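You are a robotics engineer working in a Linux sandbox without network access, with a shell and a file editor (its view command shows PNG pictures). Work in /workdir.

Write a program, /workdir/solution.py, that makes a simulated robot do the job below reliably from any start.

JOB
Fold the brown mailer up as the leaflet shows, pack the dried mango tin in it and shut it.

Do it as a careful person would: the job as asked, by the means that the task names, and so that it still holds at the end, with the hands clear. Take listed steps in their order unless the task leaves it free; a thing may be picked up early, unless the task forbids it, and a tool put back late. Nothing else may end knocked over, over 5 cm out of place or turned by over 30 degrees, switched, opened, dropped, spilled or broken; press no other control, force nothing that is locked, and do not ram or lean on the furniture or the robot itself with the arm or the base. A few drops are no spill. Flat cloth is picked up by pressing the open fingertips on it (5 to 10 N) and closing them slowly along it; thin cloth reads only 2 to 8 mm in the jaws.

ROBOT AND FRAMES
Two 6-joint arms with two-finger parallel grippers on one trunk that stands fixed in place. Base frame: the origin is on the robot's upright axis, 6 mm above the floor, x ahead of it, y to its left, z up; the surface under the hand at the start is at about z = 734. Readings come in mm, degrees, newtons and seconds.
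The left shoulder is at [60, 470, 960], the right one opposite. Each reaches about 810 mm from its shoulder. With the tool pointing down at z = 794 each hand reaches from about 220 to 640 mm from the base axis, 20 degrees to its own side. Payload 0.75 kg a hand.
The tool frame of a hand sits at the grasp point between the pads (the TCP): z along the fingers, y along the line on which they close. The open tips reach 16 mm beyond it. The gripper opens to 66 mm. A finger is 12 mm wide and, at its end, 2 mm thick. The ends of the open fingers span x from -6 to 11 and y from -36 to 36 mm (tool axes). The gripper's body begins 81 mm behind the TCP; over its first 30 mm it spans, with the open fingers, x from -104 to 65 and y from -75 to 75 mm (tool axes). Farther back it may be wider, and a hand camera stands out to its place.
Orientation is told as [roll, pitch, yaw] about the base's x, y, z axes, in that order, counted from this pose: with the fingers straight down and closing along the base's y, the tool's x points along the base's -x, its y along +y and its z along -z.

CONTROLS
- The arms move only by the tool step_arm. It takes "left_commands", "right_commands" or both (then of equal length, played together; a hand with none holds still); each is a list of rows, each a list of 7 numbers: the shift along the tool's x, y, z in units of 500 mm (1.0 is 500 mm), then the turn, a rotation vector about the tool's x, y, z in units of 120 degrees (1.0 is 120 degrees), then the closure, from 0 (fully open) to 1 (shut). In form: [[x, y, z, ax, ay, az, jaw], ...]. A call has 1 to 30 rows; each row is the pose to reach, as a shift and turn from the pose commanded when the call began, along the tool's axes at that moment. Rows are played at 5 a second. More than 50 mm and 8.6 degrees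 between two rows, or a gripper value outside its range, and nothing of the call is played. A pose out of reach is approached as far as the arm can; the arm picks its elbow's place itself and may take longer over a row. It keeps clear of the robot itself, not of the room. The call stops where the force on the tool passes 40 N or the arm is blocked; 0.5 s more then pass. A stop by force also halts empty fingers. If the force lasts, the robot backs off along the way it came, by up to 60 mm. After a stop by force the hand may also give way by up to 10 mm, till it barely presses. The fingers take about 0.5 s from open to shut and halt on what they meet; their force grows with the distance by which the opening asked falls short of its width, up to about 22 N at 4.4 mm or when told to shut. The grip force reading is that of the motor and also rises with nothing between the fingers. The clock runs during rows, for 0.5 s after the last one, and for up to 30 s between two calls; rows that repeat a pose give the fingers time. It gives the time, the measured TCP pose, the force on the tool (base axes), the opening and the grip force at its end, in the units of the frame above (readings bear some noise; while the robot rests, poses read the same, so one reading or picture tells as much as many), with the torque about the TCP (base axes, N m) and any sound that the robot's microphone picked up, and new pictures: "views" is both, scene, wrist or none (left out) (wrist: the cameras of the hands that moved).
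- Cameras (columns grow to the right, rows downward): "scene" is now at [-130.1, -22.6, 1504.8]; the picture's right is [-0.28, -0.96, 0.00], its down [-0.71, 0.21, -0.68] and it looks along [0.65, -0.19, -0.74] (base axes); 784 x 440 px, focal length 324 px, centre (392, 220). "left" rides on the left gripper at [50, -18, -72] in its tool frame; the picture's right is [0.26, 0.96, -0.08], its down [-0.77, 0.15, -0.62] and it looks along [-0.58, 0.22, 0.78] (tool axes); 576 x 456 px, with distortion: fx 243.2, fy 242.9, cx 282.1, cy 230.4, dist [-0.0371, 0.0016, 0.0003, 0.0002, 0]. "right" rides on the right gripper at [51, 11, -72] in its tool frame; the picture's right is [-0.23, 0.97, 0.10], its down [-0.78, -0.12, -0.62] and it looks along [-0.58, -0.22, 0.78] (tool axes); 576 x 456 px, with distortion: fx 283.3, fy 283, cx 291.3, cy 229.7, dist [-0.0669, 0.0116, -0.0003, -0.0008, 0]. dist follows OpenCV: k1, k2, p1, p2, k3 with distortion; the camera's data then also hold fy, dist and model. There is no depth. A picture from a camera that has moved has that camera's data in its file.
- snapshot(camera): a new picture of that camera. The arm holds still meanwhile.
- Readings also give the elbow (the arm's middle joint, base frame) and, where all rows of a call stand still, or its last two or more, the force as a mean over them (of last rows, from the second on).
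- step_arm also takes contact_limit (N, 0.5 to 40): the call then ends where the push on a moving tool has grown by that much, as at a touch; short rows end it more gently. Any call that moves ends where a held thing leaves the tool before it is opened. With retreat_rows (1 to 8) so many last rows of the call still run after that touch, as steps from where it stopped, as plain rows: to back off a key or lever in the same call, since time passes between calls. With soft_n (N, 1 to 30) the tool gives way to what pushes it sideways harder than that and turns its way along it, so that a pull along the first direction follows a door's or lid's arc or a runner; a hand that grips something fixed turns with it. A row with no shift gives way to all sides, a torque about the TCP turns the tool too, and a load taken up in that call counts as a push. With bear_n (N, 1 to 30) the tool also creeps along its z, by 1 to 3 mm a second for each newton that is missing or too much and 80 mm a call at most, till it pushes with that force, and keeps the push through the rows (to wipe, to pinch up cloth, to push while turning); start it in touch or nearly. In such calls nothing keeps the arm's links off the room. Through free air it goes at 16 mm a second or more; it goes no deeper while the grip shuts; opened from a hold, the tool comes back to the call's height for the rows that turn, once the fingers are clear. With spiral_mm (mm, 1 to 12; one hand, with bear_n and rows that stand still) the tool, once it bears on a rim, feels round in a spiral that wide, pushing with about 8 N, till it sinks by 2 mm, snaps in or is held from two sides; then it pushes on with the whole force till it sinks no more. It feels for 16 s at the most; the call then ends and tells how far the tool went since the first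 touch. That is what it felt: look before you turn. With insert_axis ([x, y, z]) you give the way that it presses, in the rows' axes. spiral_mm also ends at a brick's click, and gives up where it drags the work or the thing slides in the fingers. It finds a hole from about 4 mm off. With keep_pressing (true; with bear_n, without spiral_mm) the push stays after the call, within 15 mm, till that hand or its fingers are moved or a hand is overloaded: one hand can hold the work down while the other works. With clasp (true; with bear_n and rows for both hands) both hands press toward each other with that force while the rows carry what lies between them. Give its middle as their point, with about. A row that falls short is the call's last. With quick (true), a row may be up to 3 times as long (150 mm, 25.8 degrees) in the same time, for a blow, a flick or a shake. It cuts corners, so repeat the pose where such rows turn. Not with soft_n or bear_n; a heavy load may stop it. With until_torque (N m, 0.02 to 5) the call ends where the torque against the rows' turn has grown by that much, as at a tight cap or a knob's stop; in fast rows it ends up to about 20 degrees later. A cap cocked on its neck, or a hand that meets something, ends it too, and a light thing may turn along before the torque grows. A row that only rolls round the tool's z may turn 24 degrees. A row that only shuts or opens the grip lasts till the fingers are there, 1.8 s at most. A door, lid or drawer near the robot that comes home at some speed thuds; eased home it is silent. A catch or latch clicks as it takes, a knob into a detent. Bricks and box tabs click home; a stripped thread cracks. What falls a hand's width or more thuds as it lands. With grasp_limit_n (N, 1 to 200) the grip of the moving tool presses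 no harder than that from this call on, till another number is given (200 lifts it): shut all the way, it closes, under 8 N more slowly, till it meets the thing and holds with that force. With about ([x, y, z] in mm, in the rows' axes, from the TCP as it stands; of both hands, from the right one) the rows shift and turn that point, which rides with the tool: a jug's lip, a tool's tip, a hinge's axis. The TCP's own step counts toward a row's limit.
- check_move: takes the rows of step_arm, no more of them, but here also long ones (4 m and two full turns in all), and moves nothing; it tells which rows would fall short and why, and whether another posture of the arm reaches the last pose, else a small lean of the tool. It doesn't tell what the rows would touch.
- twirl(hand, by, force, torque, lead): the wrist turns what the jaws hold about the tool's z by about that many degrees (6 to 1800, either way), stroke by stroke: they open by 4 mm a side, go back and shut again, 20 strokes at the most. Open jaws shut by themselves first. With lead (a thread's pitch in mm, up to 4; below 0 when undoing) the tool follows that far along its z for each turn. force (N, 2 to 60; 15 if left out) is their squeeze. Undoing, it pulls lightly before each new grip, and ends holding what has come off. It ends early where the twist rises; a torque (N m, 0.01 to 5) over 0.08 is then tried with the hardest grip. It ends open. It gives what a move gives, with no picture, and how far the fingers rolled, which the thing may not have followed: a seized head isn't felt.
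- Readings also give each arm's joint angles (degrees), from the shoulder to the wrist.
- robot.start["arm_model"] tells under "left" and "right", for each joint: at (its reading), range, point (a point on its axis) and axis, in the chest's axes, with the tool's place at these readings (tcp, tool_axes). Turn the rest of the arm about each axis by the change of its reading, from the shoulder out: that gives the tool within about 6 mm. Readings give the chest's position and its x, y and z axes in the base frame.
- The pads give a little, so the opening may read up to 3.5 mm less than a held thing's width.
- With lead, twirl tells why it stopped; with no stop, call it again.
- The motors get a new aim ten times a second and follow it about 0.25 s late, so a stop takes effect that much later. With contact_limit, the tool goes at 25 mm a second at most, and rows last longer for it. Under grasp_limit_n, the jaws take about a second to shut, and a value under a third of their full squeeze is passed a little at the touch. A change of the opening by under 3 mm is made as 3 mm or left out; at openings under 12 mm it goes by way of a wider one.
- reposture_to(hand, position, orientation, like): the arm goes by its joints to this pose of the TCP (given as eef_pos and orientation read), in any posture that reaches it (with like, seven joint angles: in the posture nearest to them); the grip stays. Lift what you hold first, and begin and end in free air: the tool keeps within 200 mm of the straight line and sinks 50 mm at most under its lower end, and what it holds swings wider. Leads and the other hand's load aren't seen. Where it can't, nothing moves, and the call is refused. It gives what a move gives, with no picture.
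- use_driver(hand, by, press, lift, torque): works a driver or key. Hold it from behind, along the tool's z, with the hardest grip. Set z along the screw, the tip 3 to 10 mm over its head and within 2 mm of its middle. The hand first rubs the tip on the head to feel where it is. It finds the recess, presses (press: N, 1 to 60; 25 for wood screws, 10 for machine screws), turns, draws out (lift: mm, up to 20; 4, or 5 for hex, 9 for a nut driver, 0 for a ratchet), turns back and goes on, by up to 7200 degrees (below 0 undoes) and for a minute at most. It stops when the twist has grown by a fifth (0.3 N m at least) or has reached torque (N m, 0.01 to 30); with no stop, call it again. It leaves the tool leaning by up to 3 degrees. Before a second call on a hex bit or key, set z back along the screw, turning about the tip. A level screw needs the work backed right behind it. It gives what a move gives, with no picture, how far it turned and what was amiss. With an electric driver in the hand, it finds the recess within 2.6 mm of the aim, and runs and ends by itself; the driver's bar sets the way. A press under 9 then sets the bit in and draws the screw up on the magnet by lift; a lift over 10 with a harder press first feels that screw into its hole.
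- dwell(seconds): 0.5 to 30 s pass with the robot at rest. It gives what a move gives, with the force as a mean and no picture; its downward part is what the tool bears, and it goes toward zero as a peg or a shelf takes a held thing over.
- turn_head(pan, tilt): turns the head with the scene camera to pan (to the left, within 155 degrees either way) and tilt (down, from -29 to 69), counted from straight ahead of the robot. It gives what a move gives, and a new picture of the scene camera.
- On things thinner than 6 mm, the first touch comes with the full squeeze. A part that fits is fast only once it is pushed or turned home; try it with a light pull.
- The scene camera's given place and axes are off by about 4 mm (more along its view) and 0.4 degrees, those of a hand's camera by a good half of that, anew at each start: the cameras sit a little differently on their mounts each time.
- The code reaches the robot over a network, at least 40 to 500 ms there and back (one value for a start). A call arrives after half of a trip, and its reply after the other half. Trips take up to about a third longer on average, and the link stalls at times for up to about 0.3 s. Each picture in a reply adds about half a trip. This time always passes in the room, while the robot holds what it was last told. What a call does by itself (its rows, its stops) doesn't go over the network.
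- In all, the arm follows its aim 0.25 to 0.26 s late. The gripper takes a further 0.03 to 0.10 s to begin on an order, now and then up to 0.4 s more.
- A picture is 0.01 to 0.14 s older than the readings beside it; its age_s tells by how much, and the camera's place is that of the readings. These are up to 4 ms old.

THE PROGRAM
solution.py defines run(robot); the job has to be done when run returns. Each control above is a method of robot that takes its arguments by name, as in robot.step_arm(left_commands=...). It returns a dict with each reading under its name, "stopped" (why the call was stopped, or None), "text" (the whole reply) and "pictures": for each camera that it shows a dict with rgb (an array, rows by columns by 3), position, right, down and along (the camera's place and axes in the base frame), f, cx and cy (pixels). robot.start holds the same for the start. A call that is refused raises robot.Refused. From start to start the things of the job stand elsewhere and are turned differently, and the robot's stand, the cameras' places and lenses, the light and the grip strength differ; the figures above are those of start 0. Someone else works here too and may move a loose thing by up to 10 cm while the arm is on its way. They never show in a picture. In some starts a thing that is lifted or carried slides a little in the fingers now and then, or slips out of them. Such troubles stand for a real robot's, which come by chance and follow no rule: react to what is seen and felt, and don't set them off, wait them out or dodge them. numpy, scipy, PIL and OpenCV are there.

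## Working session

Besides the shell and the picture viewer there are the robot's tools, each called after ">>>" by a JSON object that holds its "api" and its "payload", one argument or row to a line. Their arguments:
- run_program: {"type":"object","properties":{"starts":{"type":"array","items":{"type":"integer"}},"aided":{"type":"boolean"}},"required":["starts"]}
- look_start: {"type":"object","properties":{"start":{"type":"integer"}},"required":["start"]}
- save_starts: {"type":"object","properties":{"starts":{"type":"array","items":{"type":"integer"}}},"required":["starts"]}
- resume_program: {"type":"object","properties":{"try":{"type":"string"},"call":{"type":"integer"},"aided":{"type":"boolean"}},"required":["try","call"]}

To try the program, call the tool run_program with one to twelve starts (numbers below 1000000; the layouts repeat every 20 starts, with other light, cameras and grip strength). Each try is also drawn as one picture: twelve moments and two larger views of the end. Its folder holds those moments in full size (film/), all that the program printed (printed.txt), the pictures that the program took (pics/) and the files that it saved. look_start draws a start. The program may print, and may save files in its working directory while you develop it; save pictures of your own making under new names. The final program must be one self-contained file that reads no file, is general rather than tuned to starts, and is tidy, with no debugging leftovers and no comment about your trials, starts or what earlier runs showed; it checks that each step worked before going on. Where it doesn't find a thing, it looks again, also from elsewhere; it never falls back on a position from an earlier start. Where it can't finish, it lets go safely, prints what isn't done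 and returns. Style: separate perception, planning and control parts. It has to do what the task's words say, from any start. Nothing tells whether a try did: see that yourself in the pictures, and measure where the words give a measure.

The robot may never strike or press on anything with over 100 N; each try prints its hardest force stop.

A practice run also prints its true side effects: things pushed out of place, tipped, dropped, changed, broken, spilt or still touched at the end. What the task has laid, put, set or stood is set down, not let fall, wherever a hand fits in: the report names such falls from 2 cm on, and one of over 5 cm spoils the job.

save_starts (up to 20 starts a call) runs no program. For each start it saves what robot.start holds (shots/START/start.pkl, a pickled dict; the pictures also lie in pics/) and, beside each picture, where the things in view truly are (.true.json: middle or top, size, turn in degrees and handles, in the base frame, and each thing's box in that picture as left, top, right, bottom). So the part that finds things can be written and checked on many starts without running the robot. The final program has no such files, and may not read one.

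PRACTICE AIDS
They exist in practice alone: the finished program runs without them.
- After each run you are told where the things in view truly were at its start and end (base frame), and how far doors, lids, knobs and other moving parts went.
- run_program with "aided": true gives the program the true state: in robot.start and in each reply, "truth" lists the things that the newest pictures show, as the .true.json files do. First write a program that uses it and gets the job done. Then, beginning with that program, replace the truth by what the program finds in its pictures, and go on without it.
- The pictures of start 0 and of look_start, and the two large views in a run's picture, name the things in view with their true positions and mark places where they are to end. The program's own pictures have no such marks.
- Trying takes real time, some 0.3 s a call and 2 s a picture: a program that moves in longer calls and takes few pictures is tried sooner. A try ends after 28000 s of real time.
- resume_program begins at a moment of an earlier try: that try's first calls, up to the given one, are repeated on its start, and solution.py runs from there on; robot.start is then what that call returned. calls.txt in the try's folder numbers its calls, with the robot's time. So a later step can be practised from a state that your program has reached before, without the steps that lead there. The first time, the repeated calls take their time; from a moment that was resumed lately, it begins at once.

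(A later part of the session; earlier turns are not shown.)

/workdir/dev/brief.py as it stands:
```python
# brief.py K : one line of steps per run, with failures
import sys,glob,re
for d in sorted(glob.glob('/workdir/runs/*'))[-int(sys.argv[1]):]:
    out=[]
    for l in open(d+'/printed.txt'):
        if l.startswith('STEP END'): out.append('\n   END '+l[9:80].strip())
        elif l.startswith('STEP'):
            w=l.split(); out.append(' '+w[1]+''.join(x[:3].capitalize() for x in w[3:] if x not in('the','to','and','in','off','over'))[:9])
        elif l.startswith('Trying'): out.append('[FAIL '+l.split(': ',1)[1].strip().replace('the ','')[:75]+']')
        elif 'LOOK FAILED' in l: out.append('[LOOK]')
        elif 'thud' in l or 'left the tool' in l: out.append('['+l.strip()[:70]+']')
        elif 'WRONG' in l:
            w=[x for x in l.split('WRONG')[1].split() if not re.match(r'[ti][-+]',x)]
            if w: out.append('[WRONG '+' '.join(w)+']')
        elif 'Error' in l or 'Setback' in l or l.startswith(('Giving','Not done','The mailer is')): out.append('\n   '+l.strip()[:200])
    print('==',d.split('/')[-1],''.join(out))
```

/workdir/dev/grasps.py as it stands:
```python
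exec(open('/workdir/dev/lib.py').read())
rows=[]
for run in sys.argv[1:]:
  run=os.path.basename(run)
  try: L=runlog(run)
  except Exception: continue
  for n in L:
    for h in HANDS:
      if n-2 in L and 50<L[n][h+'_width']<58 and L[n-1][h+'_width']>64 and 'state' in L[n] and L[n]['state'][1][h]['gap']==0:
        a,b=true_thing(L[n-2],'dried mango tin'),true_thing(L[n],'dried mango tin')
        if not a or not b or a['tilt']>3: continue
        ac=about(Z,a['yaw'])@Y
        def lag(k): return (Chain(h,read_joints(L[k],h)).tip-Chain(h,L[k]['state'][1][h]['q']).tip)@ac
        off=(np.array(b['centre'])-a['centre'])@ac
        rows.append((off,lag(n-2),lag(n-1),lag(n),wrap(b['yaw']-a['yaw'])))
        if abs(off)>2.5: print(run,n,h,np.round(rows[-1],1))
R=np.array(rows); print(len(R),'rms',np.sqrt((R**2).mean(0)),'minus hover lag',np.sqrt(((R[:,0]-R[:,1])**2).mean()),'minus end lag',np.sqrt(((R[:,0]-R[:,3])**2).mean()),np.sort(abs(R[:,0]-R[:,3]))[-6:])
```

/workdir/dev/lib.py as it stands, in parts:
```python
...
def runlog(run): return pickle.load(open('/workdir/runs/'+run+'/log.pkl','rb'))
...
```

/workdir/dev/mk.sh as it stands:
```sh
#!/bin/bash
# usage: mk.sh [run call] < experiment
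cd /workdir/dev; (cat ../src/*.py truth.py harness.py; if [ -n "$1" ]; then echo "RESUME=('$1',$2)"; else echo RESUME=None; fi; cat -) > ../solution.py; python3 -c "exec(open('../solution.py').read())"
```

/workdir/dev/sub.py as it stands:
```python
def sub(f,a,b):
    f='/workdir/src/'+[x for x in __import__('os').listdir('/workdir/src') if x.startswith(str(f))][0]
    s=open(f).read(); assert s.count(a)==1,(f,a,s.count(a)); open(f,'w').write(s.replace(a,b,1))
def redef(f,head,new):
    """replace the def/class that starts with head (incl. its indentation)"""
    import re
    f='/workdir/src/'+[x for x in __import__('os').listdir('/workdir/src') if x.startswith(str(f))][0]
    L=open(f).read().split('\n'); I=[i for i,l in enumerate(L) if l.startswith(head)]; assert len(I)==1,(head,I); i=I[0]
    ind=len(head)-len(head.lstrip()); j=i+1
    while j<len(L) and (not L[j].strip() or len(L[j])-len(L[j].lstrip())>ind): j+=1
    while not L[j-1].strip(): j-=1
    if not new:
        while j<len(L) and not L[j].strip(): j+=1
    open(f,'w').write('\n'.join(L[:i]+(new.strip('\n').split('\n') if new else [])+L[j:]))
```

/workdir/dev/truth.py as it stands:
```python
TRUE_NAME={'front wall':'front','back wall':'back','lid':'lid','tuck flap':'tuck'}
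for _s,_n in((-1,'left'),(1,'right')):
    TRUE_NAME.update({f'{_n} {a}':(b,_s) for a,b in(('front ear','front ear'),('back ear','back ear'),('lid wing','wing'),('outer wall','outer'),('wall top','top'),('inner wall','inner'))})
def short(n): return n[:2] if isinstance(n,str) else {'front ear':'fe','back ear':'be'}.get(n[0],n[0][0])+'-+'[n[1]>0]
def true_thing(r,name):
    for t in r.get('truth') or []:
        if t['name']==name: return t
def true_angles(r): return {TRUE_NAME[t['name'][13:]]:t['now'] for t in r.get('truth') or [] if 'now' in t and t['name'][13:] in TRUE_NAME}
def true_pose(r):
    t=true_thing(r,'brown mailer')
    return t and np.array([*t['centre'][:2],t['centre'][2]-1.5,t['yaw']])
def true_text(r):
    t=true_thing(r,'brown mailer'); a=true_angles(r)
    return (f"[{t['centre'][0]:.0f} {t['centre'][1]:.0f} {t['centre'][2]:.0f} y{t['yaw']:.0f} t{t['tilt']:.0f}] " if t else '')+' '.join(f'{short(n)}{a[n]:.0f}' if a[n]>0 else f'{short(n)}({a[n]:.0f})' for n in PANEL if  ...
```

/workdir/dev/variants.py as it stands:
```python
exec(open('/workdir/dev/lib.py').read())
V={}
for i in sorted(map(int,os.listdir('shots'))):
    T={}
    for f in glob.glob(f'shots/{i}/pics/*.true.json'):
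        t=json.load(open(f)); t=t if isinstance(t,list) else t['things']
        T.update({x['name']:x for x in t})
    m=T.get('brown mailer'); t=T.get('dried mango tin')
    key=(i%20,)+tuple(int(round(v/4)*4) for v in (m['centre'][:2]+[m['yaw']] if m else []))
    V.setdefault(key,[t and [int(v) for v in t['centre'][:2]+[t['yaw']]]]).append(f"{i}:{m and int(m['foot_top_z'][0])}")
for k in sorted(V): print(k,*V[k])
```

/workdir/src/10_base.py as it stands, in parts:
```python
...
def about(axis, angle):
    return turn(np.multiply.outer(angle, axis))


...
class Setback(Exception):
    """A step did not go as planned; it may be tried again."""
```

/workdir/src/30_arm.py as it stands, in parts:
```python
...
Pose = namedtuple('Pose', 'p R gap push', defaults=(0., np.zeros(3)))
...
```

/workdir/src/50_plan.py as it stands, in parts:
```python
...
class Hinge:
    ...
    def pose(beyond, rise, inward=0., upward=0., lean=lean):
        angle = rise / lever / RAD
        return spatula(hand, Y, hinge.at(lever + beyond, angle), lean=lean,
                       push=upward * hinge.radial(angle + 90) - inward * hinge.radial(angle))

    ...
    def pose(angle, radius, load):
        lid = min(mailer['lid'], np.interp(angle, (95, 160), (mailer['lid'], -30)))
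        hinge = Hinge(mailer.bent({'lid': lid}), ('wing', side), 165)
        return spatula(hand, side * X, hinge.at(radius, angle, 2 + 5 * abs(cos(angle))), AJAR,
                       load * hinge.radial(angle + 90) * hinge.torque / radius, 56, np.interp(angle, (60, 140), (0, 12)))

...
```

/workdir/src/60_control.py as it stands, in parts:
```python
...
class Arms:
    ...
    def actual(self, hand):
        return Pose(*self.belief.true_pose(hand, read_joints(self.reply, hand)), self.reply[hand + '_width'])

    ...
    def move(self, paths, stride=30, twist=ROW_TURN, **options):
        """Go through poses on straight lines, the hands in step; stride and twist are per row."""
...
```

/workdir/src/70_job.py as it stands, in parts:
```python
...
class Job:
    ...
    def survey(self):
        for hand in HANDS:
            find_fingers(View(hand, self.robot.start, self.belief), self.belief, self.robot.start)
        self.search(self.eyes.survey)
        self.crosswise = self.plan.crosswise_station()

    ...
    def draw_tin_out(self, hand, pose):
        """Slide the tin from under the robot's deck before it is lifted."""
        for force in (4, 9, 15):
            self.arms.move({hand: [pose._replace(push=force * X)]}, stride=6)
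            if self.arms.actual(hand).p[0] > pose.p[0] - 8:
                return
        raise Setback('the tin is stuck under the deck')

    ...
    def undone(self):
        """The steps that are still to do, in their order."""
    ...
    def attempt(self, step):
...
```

>>> {"api": "run_program", "payload": {
  "starts": [37,77,40,42,43,44],
  "aided": true
}}

```text
start 37: the program ran to its end; ended at 850 s after 268 calls; force stops 0; side effects: none; picture: runs/110_start37/film.png
truly, at the start (base frame, mm): brown mailer middle [355.0, 99.0, 731.0], turned -75.0 degrees; dried mango tin middle [602.0, -198.0, 747.0], turned 21.0 degrees; brown mailer inside top [359.0, 100.0, 733.0], turned -75.0 degrees; brown mailer right inner wall middle [401.0, -72.0, 731.0], turned to 0.0 degrees (shut 90.0, open 0.0); brown mailer right front ear middle [305.0, -31.0, 731.0], turned to -0.0 degrees (shut 90.0, open 0.0); brown mailer right wall top middle [393.0, -44.0, 731.0], turned to 0.0 degrees (shut 90.0, open 0.0); brown mailer right outer wall middle [385.0, -15.0, 731.0], turned to -0.0 degrees (shut 90.0, open 0.0); brown mailer left outer wall middle [325.0, 212.0, 731.0], turned to -0.0 degrees (shut 90.0, open 0.0); brown mailer front wall middle [275.0, 77.0, 731.0], turned to 0.0 degrees (shut 90.0, open 0.0); brown mailer left front ear middle [247.0, 186.0, 731.0], turned to -0.0 degrees (shut 90.0, open 0.0); brown mailer left wall top middle [317.0, 241.0, 731.0], turned to 0.0 degrees (shut 90.0, open 0.0); brown mailer back wall middle [436.0, 120.0, 731.0], turned to -0.0 degrees (shut 90.0, open 0.0); brown mailer left back ear middle [405.0, 228.0, 731.0], turned to 0.0 degrees (shut 90.0, open 0.0); brown mailer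 right back ear middle [463.0, 11.0, 731.0], turned to 0.0 degrees (shut 90.0, open 0.0); brown mailer left inner wall middle [310.0, 269.0, 731.0], turned to 0.0 degrees (shut 90.0, open 0.0); brown mailer lid middle [514.0, 141.0, 731.0], turned to -0.0 degrees (shut 90.0, open 0.0)
truly, at the end (base frame, mm): brown mailer left wall top middle [422.0, 92.0, 784.0], turned to 91.9 degrees (shut 90.0, open 0.0); brown mailer right wall top middle [426.0, -83.0, 784.0], turned to 92.8 degrees (shut 90.0, open 0.0); brown mailer left outer wall middle [422.0, 96.0, 758.0], turned to 89.5 degrees (shut 90.0, open 0.0); brown mailer left lid wing middle [422.0, 84.0, 763.0], turned to 88.8 degrees (shut 90.0, open 0.0); brown mailer left inner wall middle [422.0, 88.0, 758.0], turned to 87.3 degrees (shut 90.0, open 0.0); brown mailer right outer wall middle [426.0, -86.0, 758.0], turned to 89.5 degrees (shut 90.0, open 0.0); brown mailer right lid wing middle [426.0, -75.0, 763.0], turned to 88.8 degrees (shut 90.0, open 0.0); brown mailer right inner wall middle [426.0, -79.0, 758.0], turned to 86.4 degrees (shut 90.0, open 0.0); brown mailer lid middle [425.0, 5.0, 782.0], turned to 91.5 degrees (shut 90.0, open 0.0); brown mailer front wall middle [367.0, 3.0, 758.0], turned to 89.3 degrees (shut 90.0, open 0.0); brown mailer tuck flap middle [370.0, 3.0, 757.0], turned to 88.0 degrees (shut 90.0, open 0.0); brown mailer back wall middle [480.0, 6.0, 758.0], turned to 90.9 degrees (shut 90.0, open 0.0); leaflet middle [738.0, 310.0, 863.0], turned -60.0 degrees
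truly, parts that move: brown mailer right inner wall turns from 90 (shut) to 0 (open) degrees: 0 at the start, 0 to 100.2 on the way, 86.4 at the end; brown mailer right front ear turns from 90 (shut) to 0 (open) degrees: -0 at the start, -28.3 to 172 on the way, 89.5 at the end; brown mailer right wall top turns from 90 (shut) to 0 (open) degrees: 0 at the start, 0 to 94.1 on the way, 92.8 at the end; brown mailer right outer wall turns from 90 (shut) to 0 (open) degrees: -0 at the start, -0 to 90.5 on the way, 89.5 at the end; brown mailer left outer wall turns from 90 (shut) to 0 (open) degrees: -0 at the start, -0.1 to 90.5 on the way, 89.5 at the end; brown mailer front wall turns from 90 (shut) to 0 (open) degrees: 0 at the start, 0 to 149.2 on the way, 89.3 at the end; brown mailer left front ear turns from 90 (shut) to 0 (open) degrees: -0 at the start, -28.3 to 172 on the way, 89.5 at the end; brown mailer left wall top turns from 90 (shut) to 0 (open) degrees: 0 at the start, 0 to 94.2 on the way, 91.9 at the end

start 77: the program ran to its end; ended at 340 s after 126 calls; force stops 0; side effects: none; picture: runs/110_start77/film.png
truly, at the start (base frame, mm): brown mailer middle [270.0, 326.0, 741.0], turned -120.0 degrees; dried mango tin middle [235.0, -58.0, 756.0], turned -24.0 degrees; brown mailer inside top [273.0, 324.0, 742.0], turned -120.0 degrees; brown mailer left front ear middle [255.0, 464.0, 741.0], turned to -0.0 degrees (shut 90.0, open 0.0); brown mailer front wall middle [198.0, 367.0, 741.0], turned to 0.0 degrees (shut 90.0, open 0.0); brown mailer left outer wall middle [328.0, 428.0, 741.0], turned to -0.0 degrees (shut 90.0, open 0.0); brown mailer left wall top middle [343.0, 454.0, 741.0], turned to 0.0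 degrees (shut 90.0, open 0.0); brown mailer left inner wall middle [358.0, 479.0, 741.0], turned to 0.0 degrees (shut 90.0, open 0.0); brown mailer left back ear middle [396.0, 382.0, 741.0], turned to 0.0 degrees (shut 90.0, open 0.0); brown mailer back wall middle [342.0, 284.0, 741.0], turned to -0.0 degrees (shut 90.0, open 0.0); brown mailer right outer wall middle [211.0, 224.0, 741.0], turned to -0.0 degrees (shut 90.0, open 0.0); oregano jar middle [160.0, -742.0, 773.0], turned -96.0 degrees; brown mailer right inner wall middle [181.0, 173.0, 741.0], turned to 0.0 degrees (shut 90.0, open 0.0); brown mailer right back ear middle [284.0, 188.0, 741.0], turned to 0.0 degrees (shut 90.0, open 0.0); brown mailer left lid wing middle [462.0, 328.0, 741.0], turned to 0.0 degrees (shut 90.0, open 0.0); brown mailer lid middle [412.0, 244.0, 741.0], turned to -0.0 degrees (shut 90.0, open 0.0)
truly, at the end (base frame, mm): brown mailer middle [270.0, 326.0, 741.0], turned -120.0 degrees; dried mango tin middle [238.0, -68.0, 766.0], turned -34.0 degrees; brown mailer inside top [273.0, 324.0, 742.0], turned -120.0 degrees; brown mailer left outer wall middle [328.0, 428.0, 741.0], turned to -0.0 degrees (shut 90.0, open 0.0); brown mailer left wall top middle [343.0, 454.0, 741.0], turned to 0.0 degrees (shut 90.0, open 0.0); brown mailer left front ear middle [255.0, 464.0, 741.0], turned to -0.0 degrees (shut 90.0, open 0.0); brown mailer left inner wall middle [358.0, 479.0, 741.0], turned to 0.0 degrees (shut 90.0, open 0.0); brown mailer left back ear middle [396.0, 382.0, 741.0], turned to 0.0 degrees (shut 90.0, open 0.0); brown mailer front wall middle [198.0, 367.0, 741.0], turned to 0.0 degrees (shut 90.0, open 0.0); brown mailer back wall middle [342.0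, 284.0, 741.0], turned to -0.0 degrees (shut 90.0, open 0.0); brown mailer right lid wing middle [363.0, 158.0, 741.0], turned to 0.0 degrees (shut 90.0, open 0.0); brown mailer right back ear middle [284.0, 188.0, 741.0], turned to 0.0 degrees (shut 90.0, open 0.0); brown mailer left lid wing middle [462.0, 328.0, 741.0], turned to 0.0 degrees (shut 90.0, open 0.0); brown mailer right inner wall middle [181.0, 173.0, 741.0], turned to 0.0 degrees (shut 90.0, open 0.0); brown mailer lid middle [412.0, 244.0, 741.0], turned to -0.0 degrees (shut 90.0, open 0.0); brown mailer right outer wall middle [211.0, 224.0, 741.0], turned to -0.0 degrees (shut 90.0, open 0.0)
truly, parts that move: brown mailer left front ear turns from 90 (shut) to 0 (open) degrees: -0 at the start, -0 to -0 on the way, -0 at the end; brown mailer front wall turns from 90 (shut) to 0 (open) degrees: 0 at the start, 0 to 0 on the way, 0 at the end; brown mailer left outer wall turns from 90 (shut) to 0 (open) degrees: -0 at the start, -0 to -0 on the way, -0 at the end; brown mailer left wall top turns from 90 (shut) to 0 (open) degrees: 0 at the start, 0 to 0 on the way, 0 at the end; brown mailer left inner wall turns from 90 (shut) to 0 (open) degrees: 0 at the start, 0 to 0 on the way, 0 at the end; brown mailer left back ear turns from 90 (shut) to 0 (open) degrees: 0 at the start, 0 to 0 on the way, 0 at the end; brown mailer back wall turns from 90 (shut) to 0 (open) degrees: -0 at the start, -0 to -0 on the way, -0 at the end; brown mailer right outer wall turns from 90 (shut) to 0 (open) degrees: -0 at the start, -0 to -0 on the way, -0 at the end

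start 40: the program ran to its end; ended at 857 s after 261 calls; force stops 0; side effects: none; picture: runs/110_start40/film.png
truly, at the start (base frame, mm): brown mailer middle [366.0, 130.0, 745.0], turned 48.0 degrees; dried mango tin middle [428.0, -286.0, 760.0], turned -156.0 degrees; brown mailer inside top [363.0, 133.0, 746.0], turned 48.0 degrees; brown mailer back wall middle [304.0, 185.0, 745.0], turned to -0.0 degrees (shut 90.0, open 0.0); brown mailer left outer wall middle [287.0, 42.0, 745.0], turned to -0.0 degrees (shut 90.0, open 0.0); brown mailer left back ear middle [230.0, 101.0, 745.0], turned to 0.0 degrees (shut 90.0, open 0.0); brown mailer front wall middle [427.0, 75.0, 745.0], turned to 0.0 degrees (shut 90.0, open 0.0); brown mailer left wall top middle [267.0, 20.0, 745.0], turned to 0.0 degrees (shut 90.0, open 0.0); brown mailer lid middle [243.0, 240.0, 745.0], turned to -0.0 degrees (shut 90.0, open 0.0); brown mailer right back ear middle [380.0, 268.0, 745.0], turned to 0.0 degrees (shut 90.0, open 0.0); brown mailer right outer wall middle [444.0, 217.0, 745.0], turned to -0.0 degrees (shut 90.0, open 0.0); brown mailer left inner wall middle [247.0, -2.0, 745.0], turned to 0.0 degrees (shut 90.0, open 0.0); brown mailer left front ear middle [351.0, -8.0, 745.0], turned to -0.0 degrees (shut 90.0, open 0.0); brown mailer left lid wing middle [176.0, 167.0, 745.0], turned to 0.0 degrees (shut 90.0, open 0.0); brown mailer right wall top middle [464.0, 240.0, 745.0], turned to 0.0 degrees (shut 90.0, open 0.0); brown mailer right front ear middle [501.0, 159.0, 745.0], turned to -0.0 degrees (shut 90.0, open 0.0)
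truly, at the end (base frame, mm): brown mailer left wall top middle [408.0, 93.0, 798.0], turned to 91.8 degrees (shut 90.0, open 0.0); brown mailer right wall top middle [415.0, -82.0, 797.0], turned to 92.7 degrees (shut 90.0, open 0.0); brown mailer left outer wall middle [408.0, 97.0, 771.0], turned to 89.5 degrees (shut 90.0, open 0.0); brown mailer right outer wall middle [415.0, -85.0, 771.0], turned to 89.5 degrees (shut 90.0, open 0.0); brown mailer left lid wing middle [409.0, 86.0, 776.0], turned to 88.8 degrees (shut 90.0, open 0.0); brown mailer right lid wing middle [415.0, -74.0, 776.0], turned to 88.8 degrees (shut 90.0, open 0.0); brown mailer left inner wall middle [408.0, 90.0, 771.0], turned to 87.4 degrees (shut 90.0, open 0.0); brown mailer right inner wall middle [415.0, -78.0, 771.0], turned to 86.5 degrees (shut 90.0, open 0.0); brown mailer lid middle [412.0, 6.0, 795.0], turned to 91.4 degrees (shut 90.0, open 0.0); brown mailer front wall middle [355.0, 4.0, 771.0], turned to 89.3 degrees (shut 90.0, open 0.0); brown mailer tuck flap middle [358.0, 4.0, 770.0], turned to 88.1 degrees (shut 90.0, open 0.0); brown mailer back wall middle [468.0, 8.0, 771.0], turned to 91.0 degrees (shut 90.0, open 0.0); leaflet middle [707.0, 14.0, 876.0], turned -96.0 degrees
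truly, parts that move: brown mailer back wall turns from 90 (shut) to 0 (open) degrees: -0 at the start, -0 to 146.8 on the way, 91 at the end; brown mailer left outer wall turns from 90 (shut) to 0 (open) degrees: -0 at the start, -0 to 90.2 on the way, 89.5 at the end; brown mailer left back ear turns from 90 (shut) to 0 (open) degrees: 0 at the start, -23.2 to 164.3 on the way, 89.5 at the end; brown mailer front wall turns from 90 (shut) to 0 (open) degrees: 0 at the start, 0 to 150.3 on the way, 89.3 at the end; brown mailer left wall top turns from 90 (shut) to 0 (open) degrees: 0 at the start, 0 to 97.2 on the way, 91.8 at the end; brown mailer lid turns from 90 (shut) to 0 (open) degrees: -0 at the start, -32.8 to 91.4 on the way, 91.4 at the end; brown mailer right back ear turns from 90 (shut) to 0 (open) degrees: 0 at the start, -23.2 to 166.6 on the way, 89.5 at the end; brown mailer right outer wall turns from 90 (shut) to 0 (open) degrees: -0 at the start, -0 to 90.5 on the way, 89.5 at the end

start 42: the program ran to its end; ended at 845 s after 251 calls; force stops 0; side effects: none; picture: runs/110_start42/film.png
truly, at the start (base frame, mm): brown mailer middle [327.0, 132.0, 749.0], turned -92.0 degrees; dried mango tin middle [304.0, -140.0, 764.0], turned 36.0 degrees; brown mailer inside top [331.0, 131.0, 750.0], turned -92.0 degrees; brown mailer left back ear middle [412.0, 241.0, 749.0], turned to 0.0 degrees (shut 90.0, open 0.0); brown mailer left outer wall middle [331.0, 249.0, 749.0], turned to -0.0 degrees (shut 90.0, open 0.0); brown mailer left wall top middle [332.0, 279.0, 749.0], turned to 0.0 degrees (shut 90.0, open 0.0); brown mailer left inner wall middle [333.0, 308.0, 749.0], turned to 0.0 degrees (shut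 90.0, open 0.0); brown mailer left lid wing middle [496.0, 224.0, 749.0], turned to 0.0 degrees (shut 90.0, open 0.0); brown mailer back wall middle [410.0, 129.0, 749.0], turned to -0.0 degrees (shut 90.0, open 0.0); brown mailer left front ear middle [249.0, 247.0, 749.0], turned to -0.0 degrees (shut 90.0, open 0.0); brown mailer lid middle [491.0, 126.0, 749.0], turned to -0.0 degrees (shut 90.0, open 0.0); brown mailer front wall middle [244.0, 135.0, 749.0], turned to 0.0 degrees (shut 90.0, open 0.0); brown mailer right inner wall middle [320.0, -45.0, 749.0], turned to 0.0 degrees (shut 90.0, open 0.0); brown mailer tuck flap middle [569.0, 123.0, 749.0], turned to -0.0 degrees (shut 90.0, open 0.0); brown mailer right wall top middle [321.0, -16.0, 749.0], turned to 0.0 degrees (shut 90.0, open 0.0); brown mailer right outer wall middle [322.0, 14.0, 749.0], turned to -0.0 degrees (shut 90.0, open 0.0)
truly, at the end (base frame, mm): brown mailer right wall top middle [428.0, -94.0, 802.0], turned to 92.8 degrees (shut 90.0, open 0.0); brown mailer left wall top middle [418.0, 81.0, 802.0], turned to 91.6 degrees (shut 90.0, open 0.0); brown mailer right outer wall middle [428.0, -98.0, 776.0], turned to 89.5 degrees (shut 90.0, open 0.0); brown mailer right lid wing middle [428.0, -86.0, 780.0], turned to 89.6 degrees (shut 90.0, open 0.0); brown mailer left outer wall middle [417.0, 84.0, 776.0], turned to 89.5 degrees (shut 90.0, open 0.0); brown mailer right inner wall middle [428.0, -90.0, 776.0], turned to 86.4 degrees (shut 90.0, open 0.0); brown mailer left lid wing middle [418.0, 73.0, 780.0], turned to 88.8 degrees (shut 90.0, open 0.0); brown mailer left inner wall middle [418.0, 77.0, 776.0], turned to 87.6 degrees (shut 90.0, open 0.0); brown mailer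 lid middle [423.0, -7.0, 800.0], turned to 91.5 degrees (shut 90.0, open 0.0); brown mailer front wall middle [366.0, -10.0, 775.0], turned to 89.3 degrees (shut 90.0, open 0.0); brown mailer tuck flap middle [369.0, -10.0, 774.0], turned to 88.0 degrees (shut 90.0, open 0.0); brown mailer back wall middle [479.0, -3.0, 776.0], turned to 90.9 degrees (shut 90.0, open 0.0); leaflet middle [755.0, 43.0, 880.0], turned -98.0 degrees
truly, parts that move: brown mailer left back ear turns from 90 (shut) to 0 (open) degrees: 0 at the start, -17.7 to 169.3 on the way, 89.5 at the end; brown mailer left outer wall turns from 90 (shut) to 0 (open) degrees: -0 at the start, -0 to 90.5 on the way, 89.5 at the end; brown mailer left wall top turns from 90 (shut) to 0 (open) degrees: 0 at the start, 0 to 94.1 on the way, 91.6 at the end; brown mailer left inner wall turns from 90 (shut) to 0 (open) degrees: 0 at the start, 0 to 109.4 on the way, 87.6 at the end; brown mailer left lid wing turns from 90 (shut) to 0 (open) degrees: 0 at the start, 0 to 170.7 on the way, 88.8 at the end; brown mailer back wall turns from 90 (shut) to 0 (open) degrees: -0 at the start, -0.4 to 144.8 on the way, 90.9 at the end; brown mailer left front ear turns from 90 (shut) to 0 (open) degrees: -0 at the start, -25.8 to 172 on the way, 89.5 at the end; brown mailer lid turns from 90 (shut) to 0 (open) degrees: -0 at the start, -30.3 to 91.5 on the way, 91.5 at the end

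start 43: the program ran to its end; ended at 782 s after 252 calls; force stops 0; side effects: none; picture: runs/110_start43/film.png
truly, at the start (base frame, mm): brown mailer middle [368.0, 124.0, 743.0], turned 42.0 degrees; dried mango tin middle [508.0, -125.0, 758.0], turned -83.0 degrees; brown mailer inside top [365.0, 127.0, 744.0], turned 42.0 degrees; brown mailer back wall middle [313.0, 187.0, 743.0], turned to -0.0 degrees (shut 90.0, open 0.0); brown mailer left front ear middle [338.0, -11.0, 743.0], turned to -0.0 degrees (shut 90.0, open 0.0); brown mailer right back ear middle [398.0, 260.0, 743.0], turned to 0.0 degrees (shut 90.0, open 0.0); brown mailer right outer wall middle [456.0, 202.0, 743.0], turned to -0.0 degrees (shut 90.0, open 0.0); brown mailer right wall top middle [478.0, 222.0, 743.0], turned to 0.0 degrees (shut 90.0, open 0.0); brown mailer lid middle [259.0, 247.0, 743.0], turned to -0.0 degrees (shut 90.0, open 0.0); brown mailer right lid wing middle [332.0, 314.0, 743.0], turned to 0.0 degrees (shut 90.0, open 0.0); brown mailer left inner wall middle [236.0, 7.0, 743.0], turned to 0.0 degrees (shut 90.0, open 0.0); brown mailer left wall top middle [258.0, 27.0, 743.0], turned to 0.0 degrees (shut 90.0, open 0.0); brown mailer right inner wall middle [500.0, 241.0, 743.0], turned to 0.0 degrees (shut 90.0, open 0.0); brown mailer front wall middle [423.0, 62.0, 743.0], turned to 0.0 degrees (shut 90.0, open 0.0); brown mailer left outer wall middle [280.0, 46.0, 743.0], turned to -0.0 degrees (shut 90.0, open 0.0); brown mailer right front ear middle [506.0, 137.0, 743.0], turned to -0.0 degrees (shut 90.0, open 0.0)
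truly, at the end (base frame, mm): brown mailer left wall top middle [355.0, 85.0, 796.0], turned to 91.4 degrees (shut 90.0, open 0.0); brown mailer right wall top middle [387.0, -88.0, 796.0], turned to 92.7 degrees (shut 90.0, open 0.0); brown mailer right outer wall middle [388.0, -91.0, 769.0], turned to 89.5 degrees (shut 90.0, open 0.0); brown mailer left outer wall middle [354.0, 88.0, 769.0], turned to 89.5 degrees (shut 90.0, open 0.0); brown mailer right lid wing middle [386.0, -80.0, 774.0], turned to 89.2 degrees (shut 90.0, open 0.0); brown mailer left lid wing middle [356.0, 77.0, 774.0], turned to 88.8 degrees (shut 90.0, open 0.0); brown mailer right inner wall middle [386.0, -84.0, 769.0], turned to 86.6 degrees (shut 90.0, open 0.0); brown mailer left inner wall middle [355.0, 81.0, 770.0], turned to 87.8 degrees (shut 90.0, open 0.0); brown mailer lid middle [371.0, -2.0, 793.0], turned to 91.1 degrees (shut 90.0, open 0.0); brown mailer front wall middle [315.0, -12.0, 769.0], turned to 89.1 degrees (shut 90.0, open 0.0); brown mailer tuck flap middle [318.0, -12.0, 768.0], turned to 88.4 degrees (shut 90.0, open 0.0); brown mailer back wall middle [426.0, 9.0, 769.0], turned to 91.3 degrees (shut 90.0, open 0.0); leaflet middle [748.0, 141.0, 874.0], turned -76.0 degrees
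truly, parts that move: brown mailer back wall turns from 90 (shut) to 0 (open) degrees: -0 at the start, -0 to 145.4 on the way, 91.3 at the end; brown mailer left front ear turns from 90 (shut) to 0 (open) degrees: -0 at the start, -35.4 to 172 on the way, 89.5 at the end; brown mailer right back ear turns from 90 (shut) to 0 (open) degrees: 0 at the start, -19.8 to 164.9 on the way, 89.5 at the end; brown mailer right outer wall turns from 90 (shut) to 0 (open) degrees: -0 at the start, -0 to 90.5 on the way, 89.5 at the end; brown mailer right wall top turns from 90 (shut) to 0 (open) degrees: 0 at the start, 0 to 94.1 on the way, 92.7 at the end; brown mailer lid turns from 90 (shut) to 0 (open) degrees: -0 at the start, -32.3 to 91.1 on the way, 91.1 at the end; brown mailer right lid wing turns from 90 (shut) to 0 (open) degrees: 0 at the start, 0 to 172 on the way, 89.2 at the end; brown mailer left inner wall turns from 90 (shut) to 0 (open) degrees: 0 at the start, 0 to 102.5 on the way, 87.8 at the end

start 44: the program ran to its end; ended at 847 s after 258 calls; force stops 0; side effects: none; picture: runs/110_start44/film.png
truly, at the start (base frame, mm): brown mailer middle [394.0, -13.0, 734.0], turned -46.0 degrees; dried mango tin middle [306.0, -250.0, 749.0], turned 32.0 degrees; brown mailer inside top [396.0, -11.0, 735.0], turned -46.0 degrees; brown mailer left front ear middle [257.0, 10.0, 734.0], turned to -0.0 degrees (shut 90.0, open 0.0); brown mailer left outer wall middle [311.0, 71.0, 734.0], turned to -0.0 degrees (shut 90.0, open 0.0); brown mailer left wall top middle [291.0, 92.0, 734.0], turned to 0.0 degrees (shut 90.0, open 0.0); brown mailer left inner wall middle [270.0, 113.0, 734.0], turned to 0.0 degrees (shut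 90.0, open 0.0); brown mailer front wall middle [334.0, -71.0, 734.0], turned to 0.0 degrees (shut 90.0, open 0.0); brown mailer left back ear middle [374.0, 124.0, 734.0], turned to 0.0 degrees (shut 90.0, open 0.0); brown mailer right front ear middle [414.0, -151.0, 734.0], turned to -0.0 degrees (shut 90.0, open 0.0); brown mailer back wall middle [453.0, 45.0, 734.0], turned to -0.0 degrees (shut 90.0, open 0.0); brown mailer right inner wall middle [517.0, -140.0, 734.0], turned to 0.0 degrees (shut 90.0, open 0.0); brown mailer right wall top middle [497.0, -119.0, 734.0], turned to 0.0 degrees (shut 90.0, open 0.0); brown mailer right outer wall middle [476.0, -97.0, 734.0], turned to -0.0 degrees (shut 90.0, open 0.0); brown mailer left lid wing middle [443.0, 173.0, 734.0], turned to 0.0 degrees (shut 90.0, open 0.0); brown mailer lid middle [511.0, 102.0, 734.0], turned to -0.0 degrees (shut 90.0, open 0.0)
truly, at the end (base frame, mm): brown mailer left wall top middle [390.0, 91.0, 787.0], turned to 91.5 degrees (shut 90.0, open 0.0); brown mailer right wall top middle [392.0, -85.0, 786.0], turned to 92.7 degrees (shut 90.0, open 0.0); brown mailer right outer wall middle [392.0, -88.0, 760.0], turned to 89.5 degrees (shut 90.0, open 0.0); brown mailer left outer wall middle [390.0, 94.0, 760.0], turned to 89.5 degrees (shut 90.0, open 0.0); brown mailer right lid wing middle [392.0, -77.0, 765.0], turned to 88.9 degrees (shut 90.0, open 0.0); brown mailer left lid wing middle [390.0, 83.0, 765.0], turned to 88.8 degrees (shut 90.0, open 0.0); brown mailer right inner wall middle [392.0, -81.0, 760.0], turned to 86.5 degrees (shut 90.0, open 0.0); brown mailer left inner wall middle [390.0, 87.0, 760.0], turned to 87.8 degrees (shut 90.0, open 0.0);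 brown mailer lid middle [391.0, 3.0, 784.0], turned to 91.0 degrees (shut 90.0, open 0.0); brown mailer front wall middle [334.0, 2.0, 760.0], turned to 89.0 degrees (shut 90.0, open 0.0); brown mailer tuck flap middle [337.0, 2.0, 759.0], turned to 88.5 degrees (shut 90.0, open 0.0); brown mailer back wall middle [447.0, 4.0, 760.0], turned to 91.4 degrees (shut 90.0, open 0.0)
truly, parts that move: brown mailer left front ear turns from 90 (shut) to 0 (open) degrees: -0 at the start, -28 to 172 on the way, 89.5 at the end; brown mailer left outer wall turns from 90 (shut) to 0 (open) degrees: -0 at the start, -0 to 90.5 on the way, 89.5 at the end; brown mailer left wall top turns from 90 (shut) to 0 (open) degrees: 0 at the start, 0 to 94.1 on the way, 91.5 at the end; brown mailer left inner wall turns from 90 (shut) to 0 (open) degrees: 0 at the start, 0 to 106.7 on the way, 87.8 at the end; brown mailer front wall turns from 90 (shut) to 0 (open) degrees: 0 at the start, 0 to 148.9 on the way, 89 at the end; brown mailer left back ear turns from 90 (shut) to 0 (open) degrees: 0 at the start, -22.8 to 164 on the way, 89.5 at the end; brown mailer right front ear turns from 90 (shut) to 0 (open) degrees: -0 at the start, -28 to 172 on the way, 89.5 at the end; brown mailer back wall turns from 90 (shut) to 0 (open) degrees: -0 at the start, -0 to 146.7 on the way, 91.4 at the end
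```

```bash
cd /workdir && python3 dev/brief.py 6 | cut -c1-260; python3 dev/grasps.py runs/110*; grep -h "<<<\|no \|not" /tmp/p0.txt /tmp/p1.txt; cat /tmp/p?.txt | wc -l; cat > /tmp/a.py <<'E'
exec(open('/workdir/dev/lib.py').read())
for run,rng in (('110_start77',range(4,22)),('109_start77',list(range(8,16))+list(range(26,32))+list(range(42,50)))):
  L=runlog(run)
  for n in rng:
    r=L[n]; t=true_thing(r,'dried mango tin'); print(n,t and (np.round(t['centre']),round(t['yaw']),t['tilt']),r['left_width'],r['left_eef_pos'],r['left_orientation'],r['left_wrist_force'])
E
python3 /tmp/a.py
```

```text
== 110_start37  #3PutTinAsi #15LayBlaStr #23LayBlaStr #31LayBlaStr #39GetLidTab #50CreTuc #59RaiFroBac #78TurTraFac #86FolRigFro #97FolRigBac #108FolLefFro #119FolLefBac #119MakRooFol #137GetLefSid #149RolLefSid #164PreLefSid #170GetRigSid #182RolRigSid #198Pr
   END []
== 110_start40  #3PutTinAsi[FAIL tin is not to be seen.] #8FinTin #11PutTinAsi #25LayBlaStr #33GetLidTab #52CreTuc #61RaiFroBac #80TurTraFac #87FolRigFro #98FolRigBac #109FolLefFro #120FolLefBac #131GetLefSid #143RolLefSid #159PreLefSid #165GetRigSid #165MakRo
   END []
== 110_start42  #3PutTinAsi #15LayBlaStr #23LayBlaStr #32GetLidTab #43CreTuc #52RaiFroBac #71TurTraFac #78FolRigFro #89FolRigBac #100FolLefFro #111FolLefBac #122GetLefSid #134RolLefSid #149PreLefSid #155GetRigSid #167RolRigSid #183PreRigSid #189FolLefWin #203F
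   END []
== 110_start43  #3PutTinAsi #15LayBlaStr #23GetLidTab #42CreTuc #51RaiFroBac #70TurTraFac #77FolRigFro #88FolRigBac #99FolLefFro #110FolLefBac #110MakRooFol #128GetLefSid #140RolLefSid #156PreLefSid #162GetRigSid #174RolRigSid #190PreRigSid #196FolLefWin #210F
   END []
== 110_start44  #3PutTinAsi #15LayBlaStr #23LayBlaStr #31GetLidTab #50CreTuc #59RaiFroBac #78TurTraFac #85FolRigFro #96FolRigBac #107FolLefFro #118FolLefBac #129GetLefSid #141RolLefSid #156PreLefSid #162GetRigSid #174RolRigSid #189PreRigSid #195FolLefWin #209F
   END []
== 110_start77  #3PutTinAsi[FAIL move was stopped in row 2 (left hand): arm was blocked; commanded pose is n] #18FinTin #21PutTinAsi[FAIL a finger came down on tin.] #32FinTin #35PutTinAsi[FAIL move was stopped in row 2 (left hand): arm was blocked; commanded 
   END ['put the tin aside', 'lay the blank straight', 'get the lid off the ta
110_start37 9 right [ 2.8 -1.1 -0.  -0.6  0. ]
110_start37 247 right [ 2.8 -2.8 -1.5 -0.5  0. ]
13 rms [1.44 1.74 2.02 2.36 0.68] minus hover lag 2.888256437713476 minus end lag 3.2132131492858576 [1.78 1.94 2.08 3.36 3.37 9.67]
11 no tin
16 [526 -85 -39] [ 584 -300  -39] grip 145 pack 1 hinder 0 35s <<<
36 [520 -82 -38] [ 609 -300  -15] grip 113 pack 1 hinder 0 16s <<<
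54 the flat mailer is not to be seen
56 [525 -86 -39] [ 609 -300  -39] grip 101 pack 1 hinder 0 16s <<<
57 no tin
76 [526 -91 -38] [ 609 -300  -15] grip 61 pack 1 hinder 0 78s <<<
77 no tin
78 no tin
87 no tin
96 [528 -85 -38] [ 584 -300  -38] grip 180 pack 1 hinder 0 18s <<<
100
4 (array([235., -58., 756.]), -24, 0) 66.0 [229.1, -51.6, 823.9] [0.4, -12.2, 155.1] [-3.9, 10.9, 0.2]
5 (array([235., -58., 756.]), -24, 0) 66.0 [229.3, -52.0, 824.1] [0.4, -12.2, 155.1] [-4.6, 10.9, 0.7]
6 (array([235., -58., 756.]), -24, 0) 66.0 [231.0, -55.1, 818.4] [0.4, -12.1, 155.8] [-3.9, 10.9, 0.6]
7 (array([235., -58., 756.]), -24, 0) 66.0 [231.2, -55.1, 818.5] [0.4, -12.1, 155.8] [-4.2, 11.1, 0.9]
8 (array([235., -58., 756.]), -24, 0) 66.0 [231.3, -55.2, 814.2] [0.5, -12.0, 156.0] [3.1, -7.0, 0.3]
9 (array([235., -58., 756.]), -24, 0) 66.0 [237.2, -57.3, 801.6] [0.6, -12.0, 156.0] [-4.9, 10.5, 0.5]
10 (array([235., -58., 756.]), -24, 0) 66.0 [231.4, -54.5, 763.1] [0.3, -12.2, 156.2] [-0.6, 2.7, 1.7]
11 (array([234., -57., 756.]), -24, 0) 53.3 [230.6, -55.8, 762.8] [0.6, -12.0, 156.2] [4.3, -9.2, 7.6]
12 (array([235., -61., 756.]), -27, 0) 53.3 [231.2, -58.9, 762.6] [0.5, -13.1, 153.3] [-16.6, 17.7, 4.9]
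13 (array([235., -61., 757.]), -27, 1) 53.3 [231.6, -59.6, 762.9] [0.6, -13.0, 152.8] [-17.6, 5.8, 1.1]
14 (array([236., -63., 758.]), -28, 2) 53.3 [233.1, -60.9, 765.0] [0.8, -12.7, 152.6] [3.6, -8.8, 1.0]
15 (array([236., -63., 758.]), -28, 2) 66.0 [241.5, -67.8, 838.1] [1.4, -11.8, 152.5] [-4.9, 11.7, 1.0]
16 (array([236., -63., 758.]), -28, 2) 66.0 [296.5, 427.3, 949.7] [-14.9, -33.1, -66.5] [4.2, 2.3, -0.5]
17 (array([236., -63., 758.]), -28, 2) 66.0 [294.7, 403.5, 943.3] [-15.5, -33.3, -65.8] [4.4, 1.4, -0.1]
18 (array([236., -63., 758.]), -28, 2) 66.0 [294.6, 402.8, 943.6] [-15.5, -33.2, -65.9] [3.6, 1.2, -0.5]
19 (array([236., -63., 758.]), -28, 2) 66.0 [294.6, 402.8, 943.6] [-15.5, -33.2, -65.9] [3.8, 0.8, -1.1]
20 (array([236., -63., 758.]), -28, 2) 66.0 [293.9, 403.9, 943.4] [-15.2, -33.0, -66.2] [4.5, 1.4, -0.4]
21 (array([236., -63., 758.]), -28, 2) 66.0 [293.9, 403.9, 943.4] [-15.2, -33.0, -66.2] [4.4, 0.9, -0.3]
8 (array([235., -58., 756.]), -24, 0) 66.0 [232.6, -58.6, 805.9] [0.8, -11.2, 155.4] [-3.7, 10.5, 1.6]
9 (array([235., -58., 756.]), -24, 0) 66.0 [232.6, -58.6, 805.9] [0.8, -11.2, 155.4] [-3.7, 10.0, 1.0]
10 (array([235., -58., 756.]), -24, 0) 66.0 [231.5, -56.1, 766.1] [0.5, -11.4, 155.5] [-0.7, 1.9, 1.9]
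11 (array([235., -58., 756.]), -24, 0) 53.3 [231.5, -56.3, 766.0] [0.7, -11.3, 155.5] [0.6, -1.9, 3.8]
12 (array([235., -61., 756.]), -28, 0) 53.3 [231.9, -60.0, 765.8] [0.5, -12.6, 152.3] [-15.5, 16.7, 5.8]
13 (array([235., -63., 757.]), -28, 0) 53.3 [233.0, -61.4, 766.2] [0.6, -12.5, 152.1] [-18.2, 14.1, -1.5]
14 (array([235., -63., 756.]), -29, 0) 53.3 [233.5, -62.3, 766.3] [0.8, -12.3, 152.1] [3.7, -8.6, -0.8]
15 (array([235., -63., 756.]), -29, 0) 66.0 [241.4, -66.4, 830.0] [1.0, -12.2, 151.8] [-4.0, 11.3, 1.5]
26 (array([235., -63., 756.]), -29, 0) 66.0 [233.9, -61.7, 767.3] [0.5, -11.2, 151.7] [-2.5, 5.2, 0.9]
27 (array([235., -63., 756.]), -29, 0) 53.3 [233.2, -61.7, 765.7] [0.6, -11.3, 151.8] [4.2, -10.2, 6.9]
28 (array([235., -66., 756.]), -31, 0) 53.3 [233.3, -64.7, 765.8] [0.6, -12.4, 149.2] [-14.5, 14.2, 3.2]
29 (array([236., -67., 757.]), -32, 1) 53.3 [234.1, -65.6, 766.5] [0.9, -12.2, 148.6] [-15.9, 7.6, 0.5]
30 (array([236., -67., 756.]), -32, 0) 53.3 [234.5, -65.7, 766.0] [1.1, -11.9, 148.7] [3.6, -7.9, 0.7]
31 (array([236., -67., 757.]), -32, 1) 66.0 [241.2, -71.9, 829.6] [1.3, -11.8, 148.5] [-3.7, 8.1, 0.7]
42 (array([236., -67., 757.]), -32, 0) 66.0 [233.4, -65.4, 766.2] [0.7, -11.3, 148.2] [-1.7, 4.2, 1.8]
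43 (array([236., -67., 756.]), -32, 0) 53.3 [233.1, -65.2, 765.1] [0.6, -11.6, 148.2] [-5.9, 13.7, 2.6]
44 (array([236., -70., 756.]), -34, 0) 53.3 [233.1, -68.2, 764.7] [0.8, -12.5, 145.6] [-10.6, 1.9, 3.9]
45 (array([316., -46., 760.]), -27, 4) 53.6 [313.7, -45.0, 768.3] [0.5, -9.5, 154.1] [9.0, -12.1, -1.7]
46 (array([492., 382., 772.]), 21, 1) 53.3 [490.6, 381.0, 778.2] [1.2, -12.1, -158.4] [-5.8, 0.1, 0.0]
47 (array([552., 496., 768.]), 35, 1) 53.3 [551.3, 495.3, 774.0] [1.4, -12.3, -144.6] [-7.7, -1.1, 0.0]
48 (array([550., 496., 756.]), 35, 0) 53.3 [549.5, 495.3, 761.2] [1.2, -12.6, -144.7] [-2.9, 0.6, 19.3]
49 (array([552., 496., 756.]), 35, 0) 66.0 [552.3, 495.3, 761.5] [1.7, -12.0, -145.0] [1.3, 0.2, -2.6]
```

```bash
cd /workdir && cat > /tmp/e.py <<'E'
exec(open('/workdir/dev/sub.py').read())
redef(70,'    def draw_tin_out','''    def draw_tin_out(self, hand, pose):
        """Slide the tin from under the robot's deck before it is lifted; wag it if it sticks."""
        for force, wag in [(3, 0), (7, 8)] + [(9, -12), (9, 16)] * 5:
            self.arms.move({hand: [Pose(pose.p + wag * Y, about(Z, wag) @ pose.R, 0, force * (X - Z / 2))]}, stride=6)
            if self.arms.actual(hand).p[0] > pose.p[0] - 8:
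                return
        raise Setback('the tin is stuck under the deck')
''')
E
python3 /tmp/e.py; dev/mk.sh <<'E'
def main(j):
    j.survey()
    for k in range(5):
        if j.parked: break
        j.attempt(next(j.undone()))
E
python3 dev/variants.py | grep "^(17"
```

```text
(17, 272, 328, -120) [234, -58, -24] 17:740 57:748 77:739
(17, 356, 100, -76) [602, -198, 21] 37:730 97:734
```

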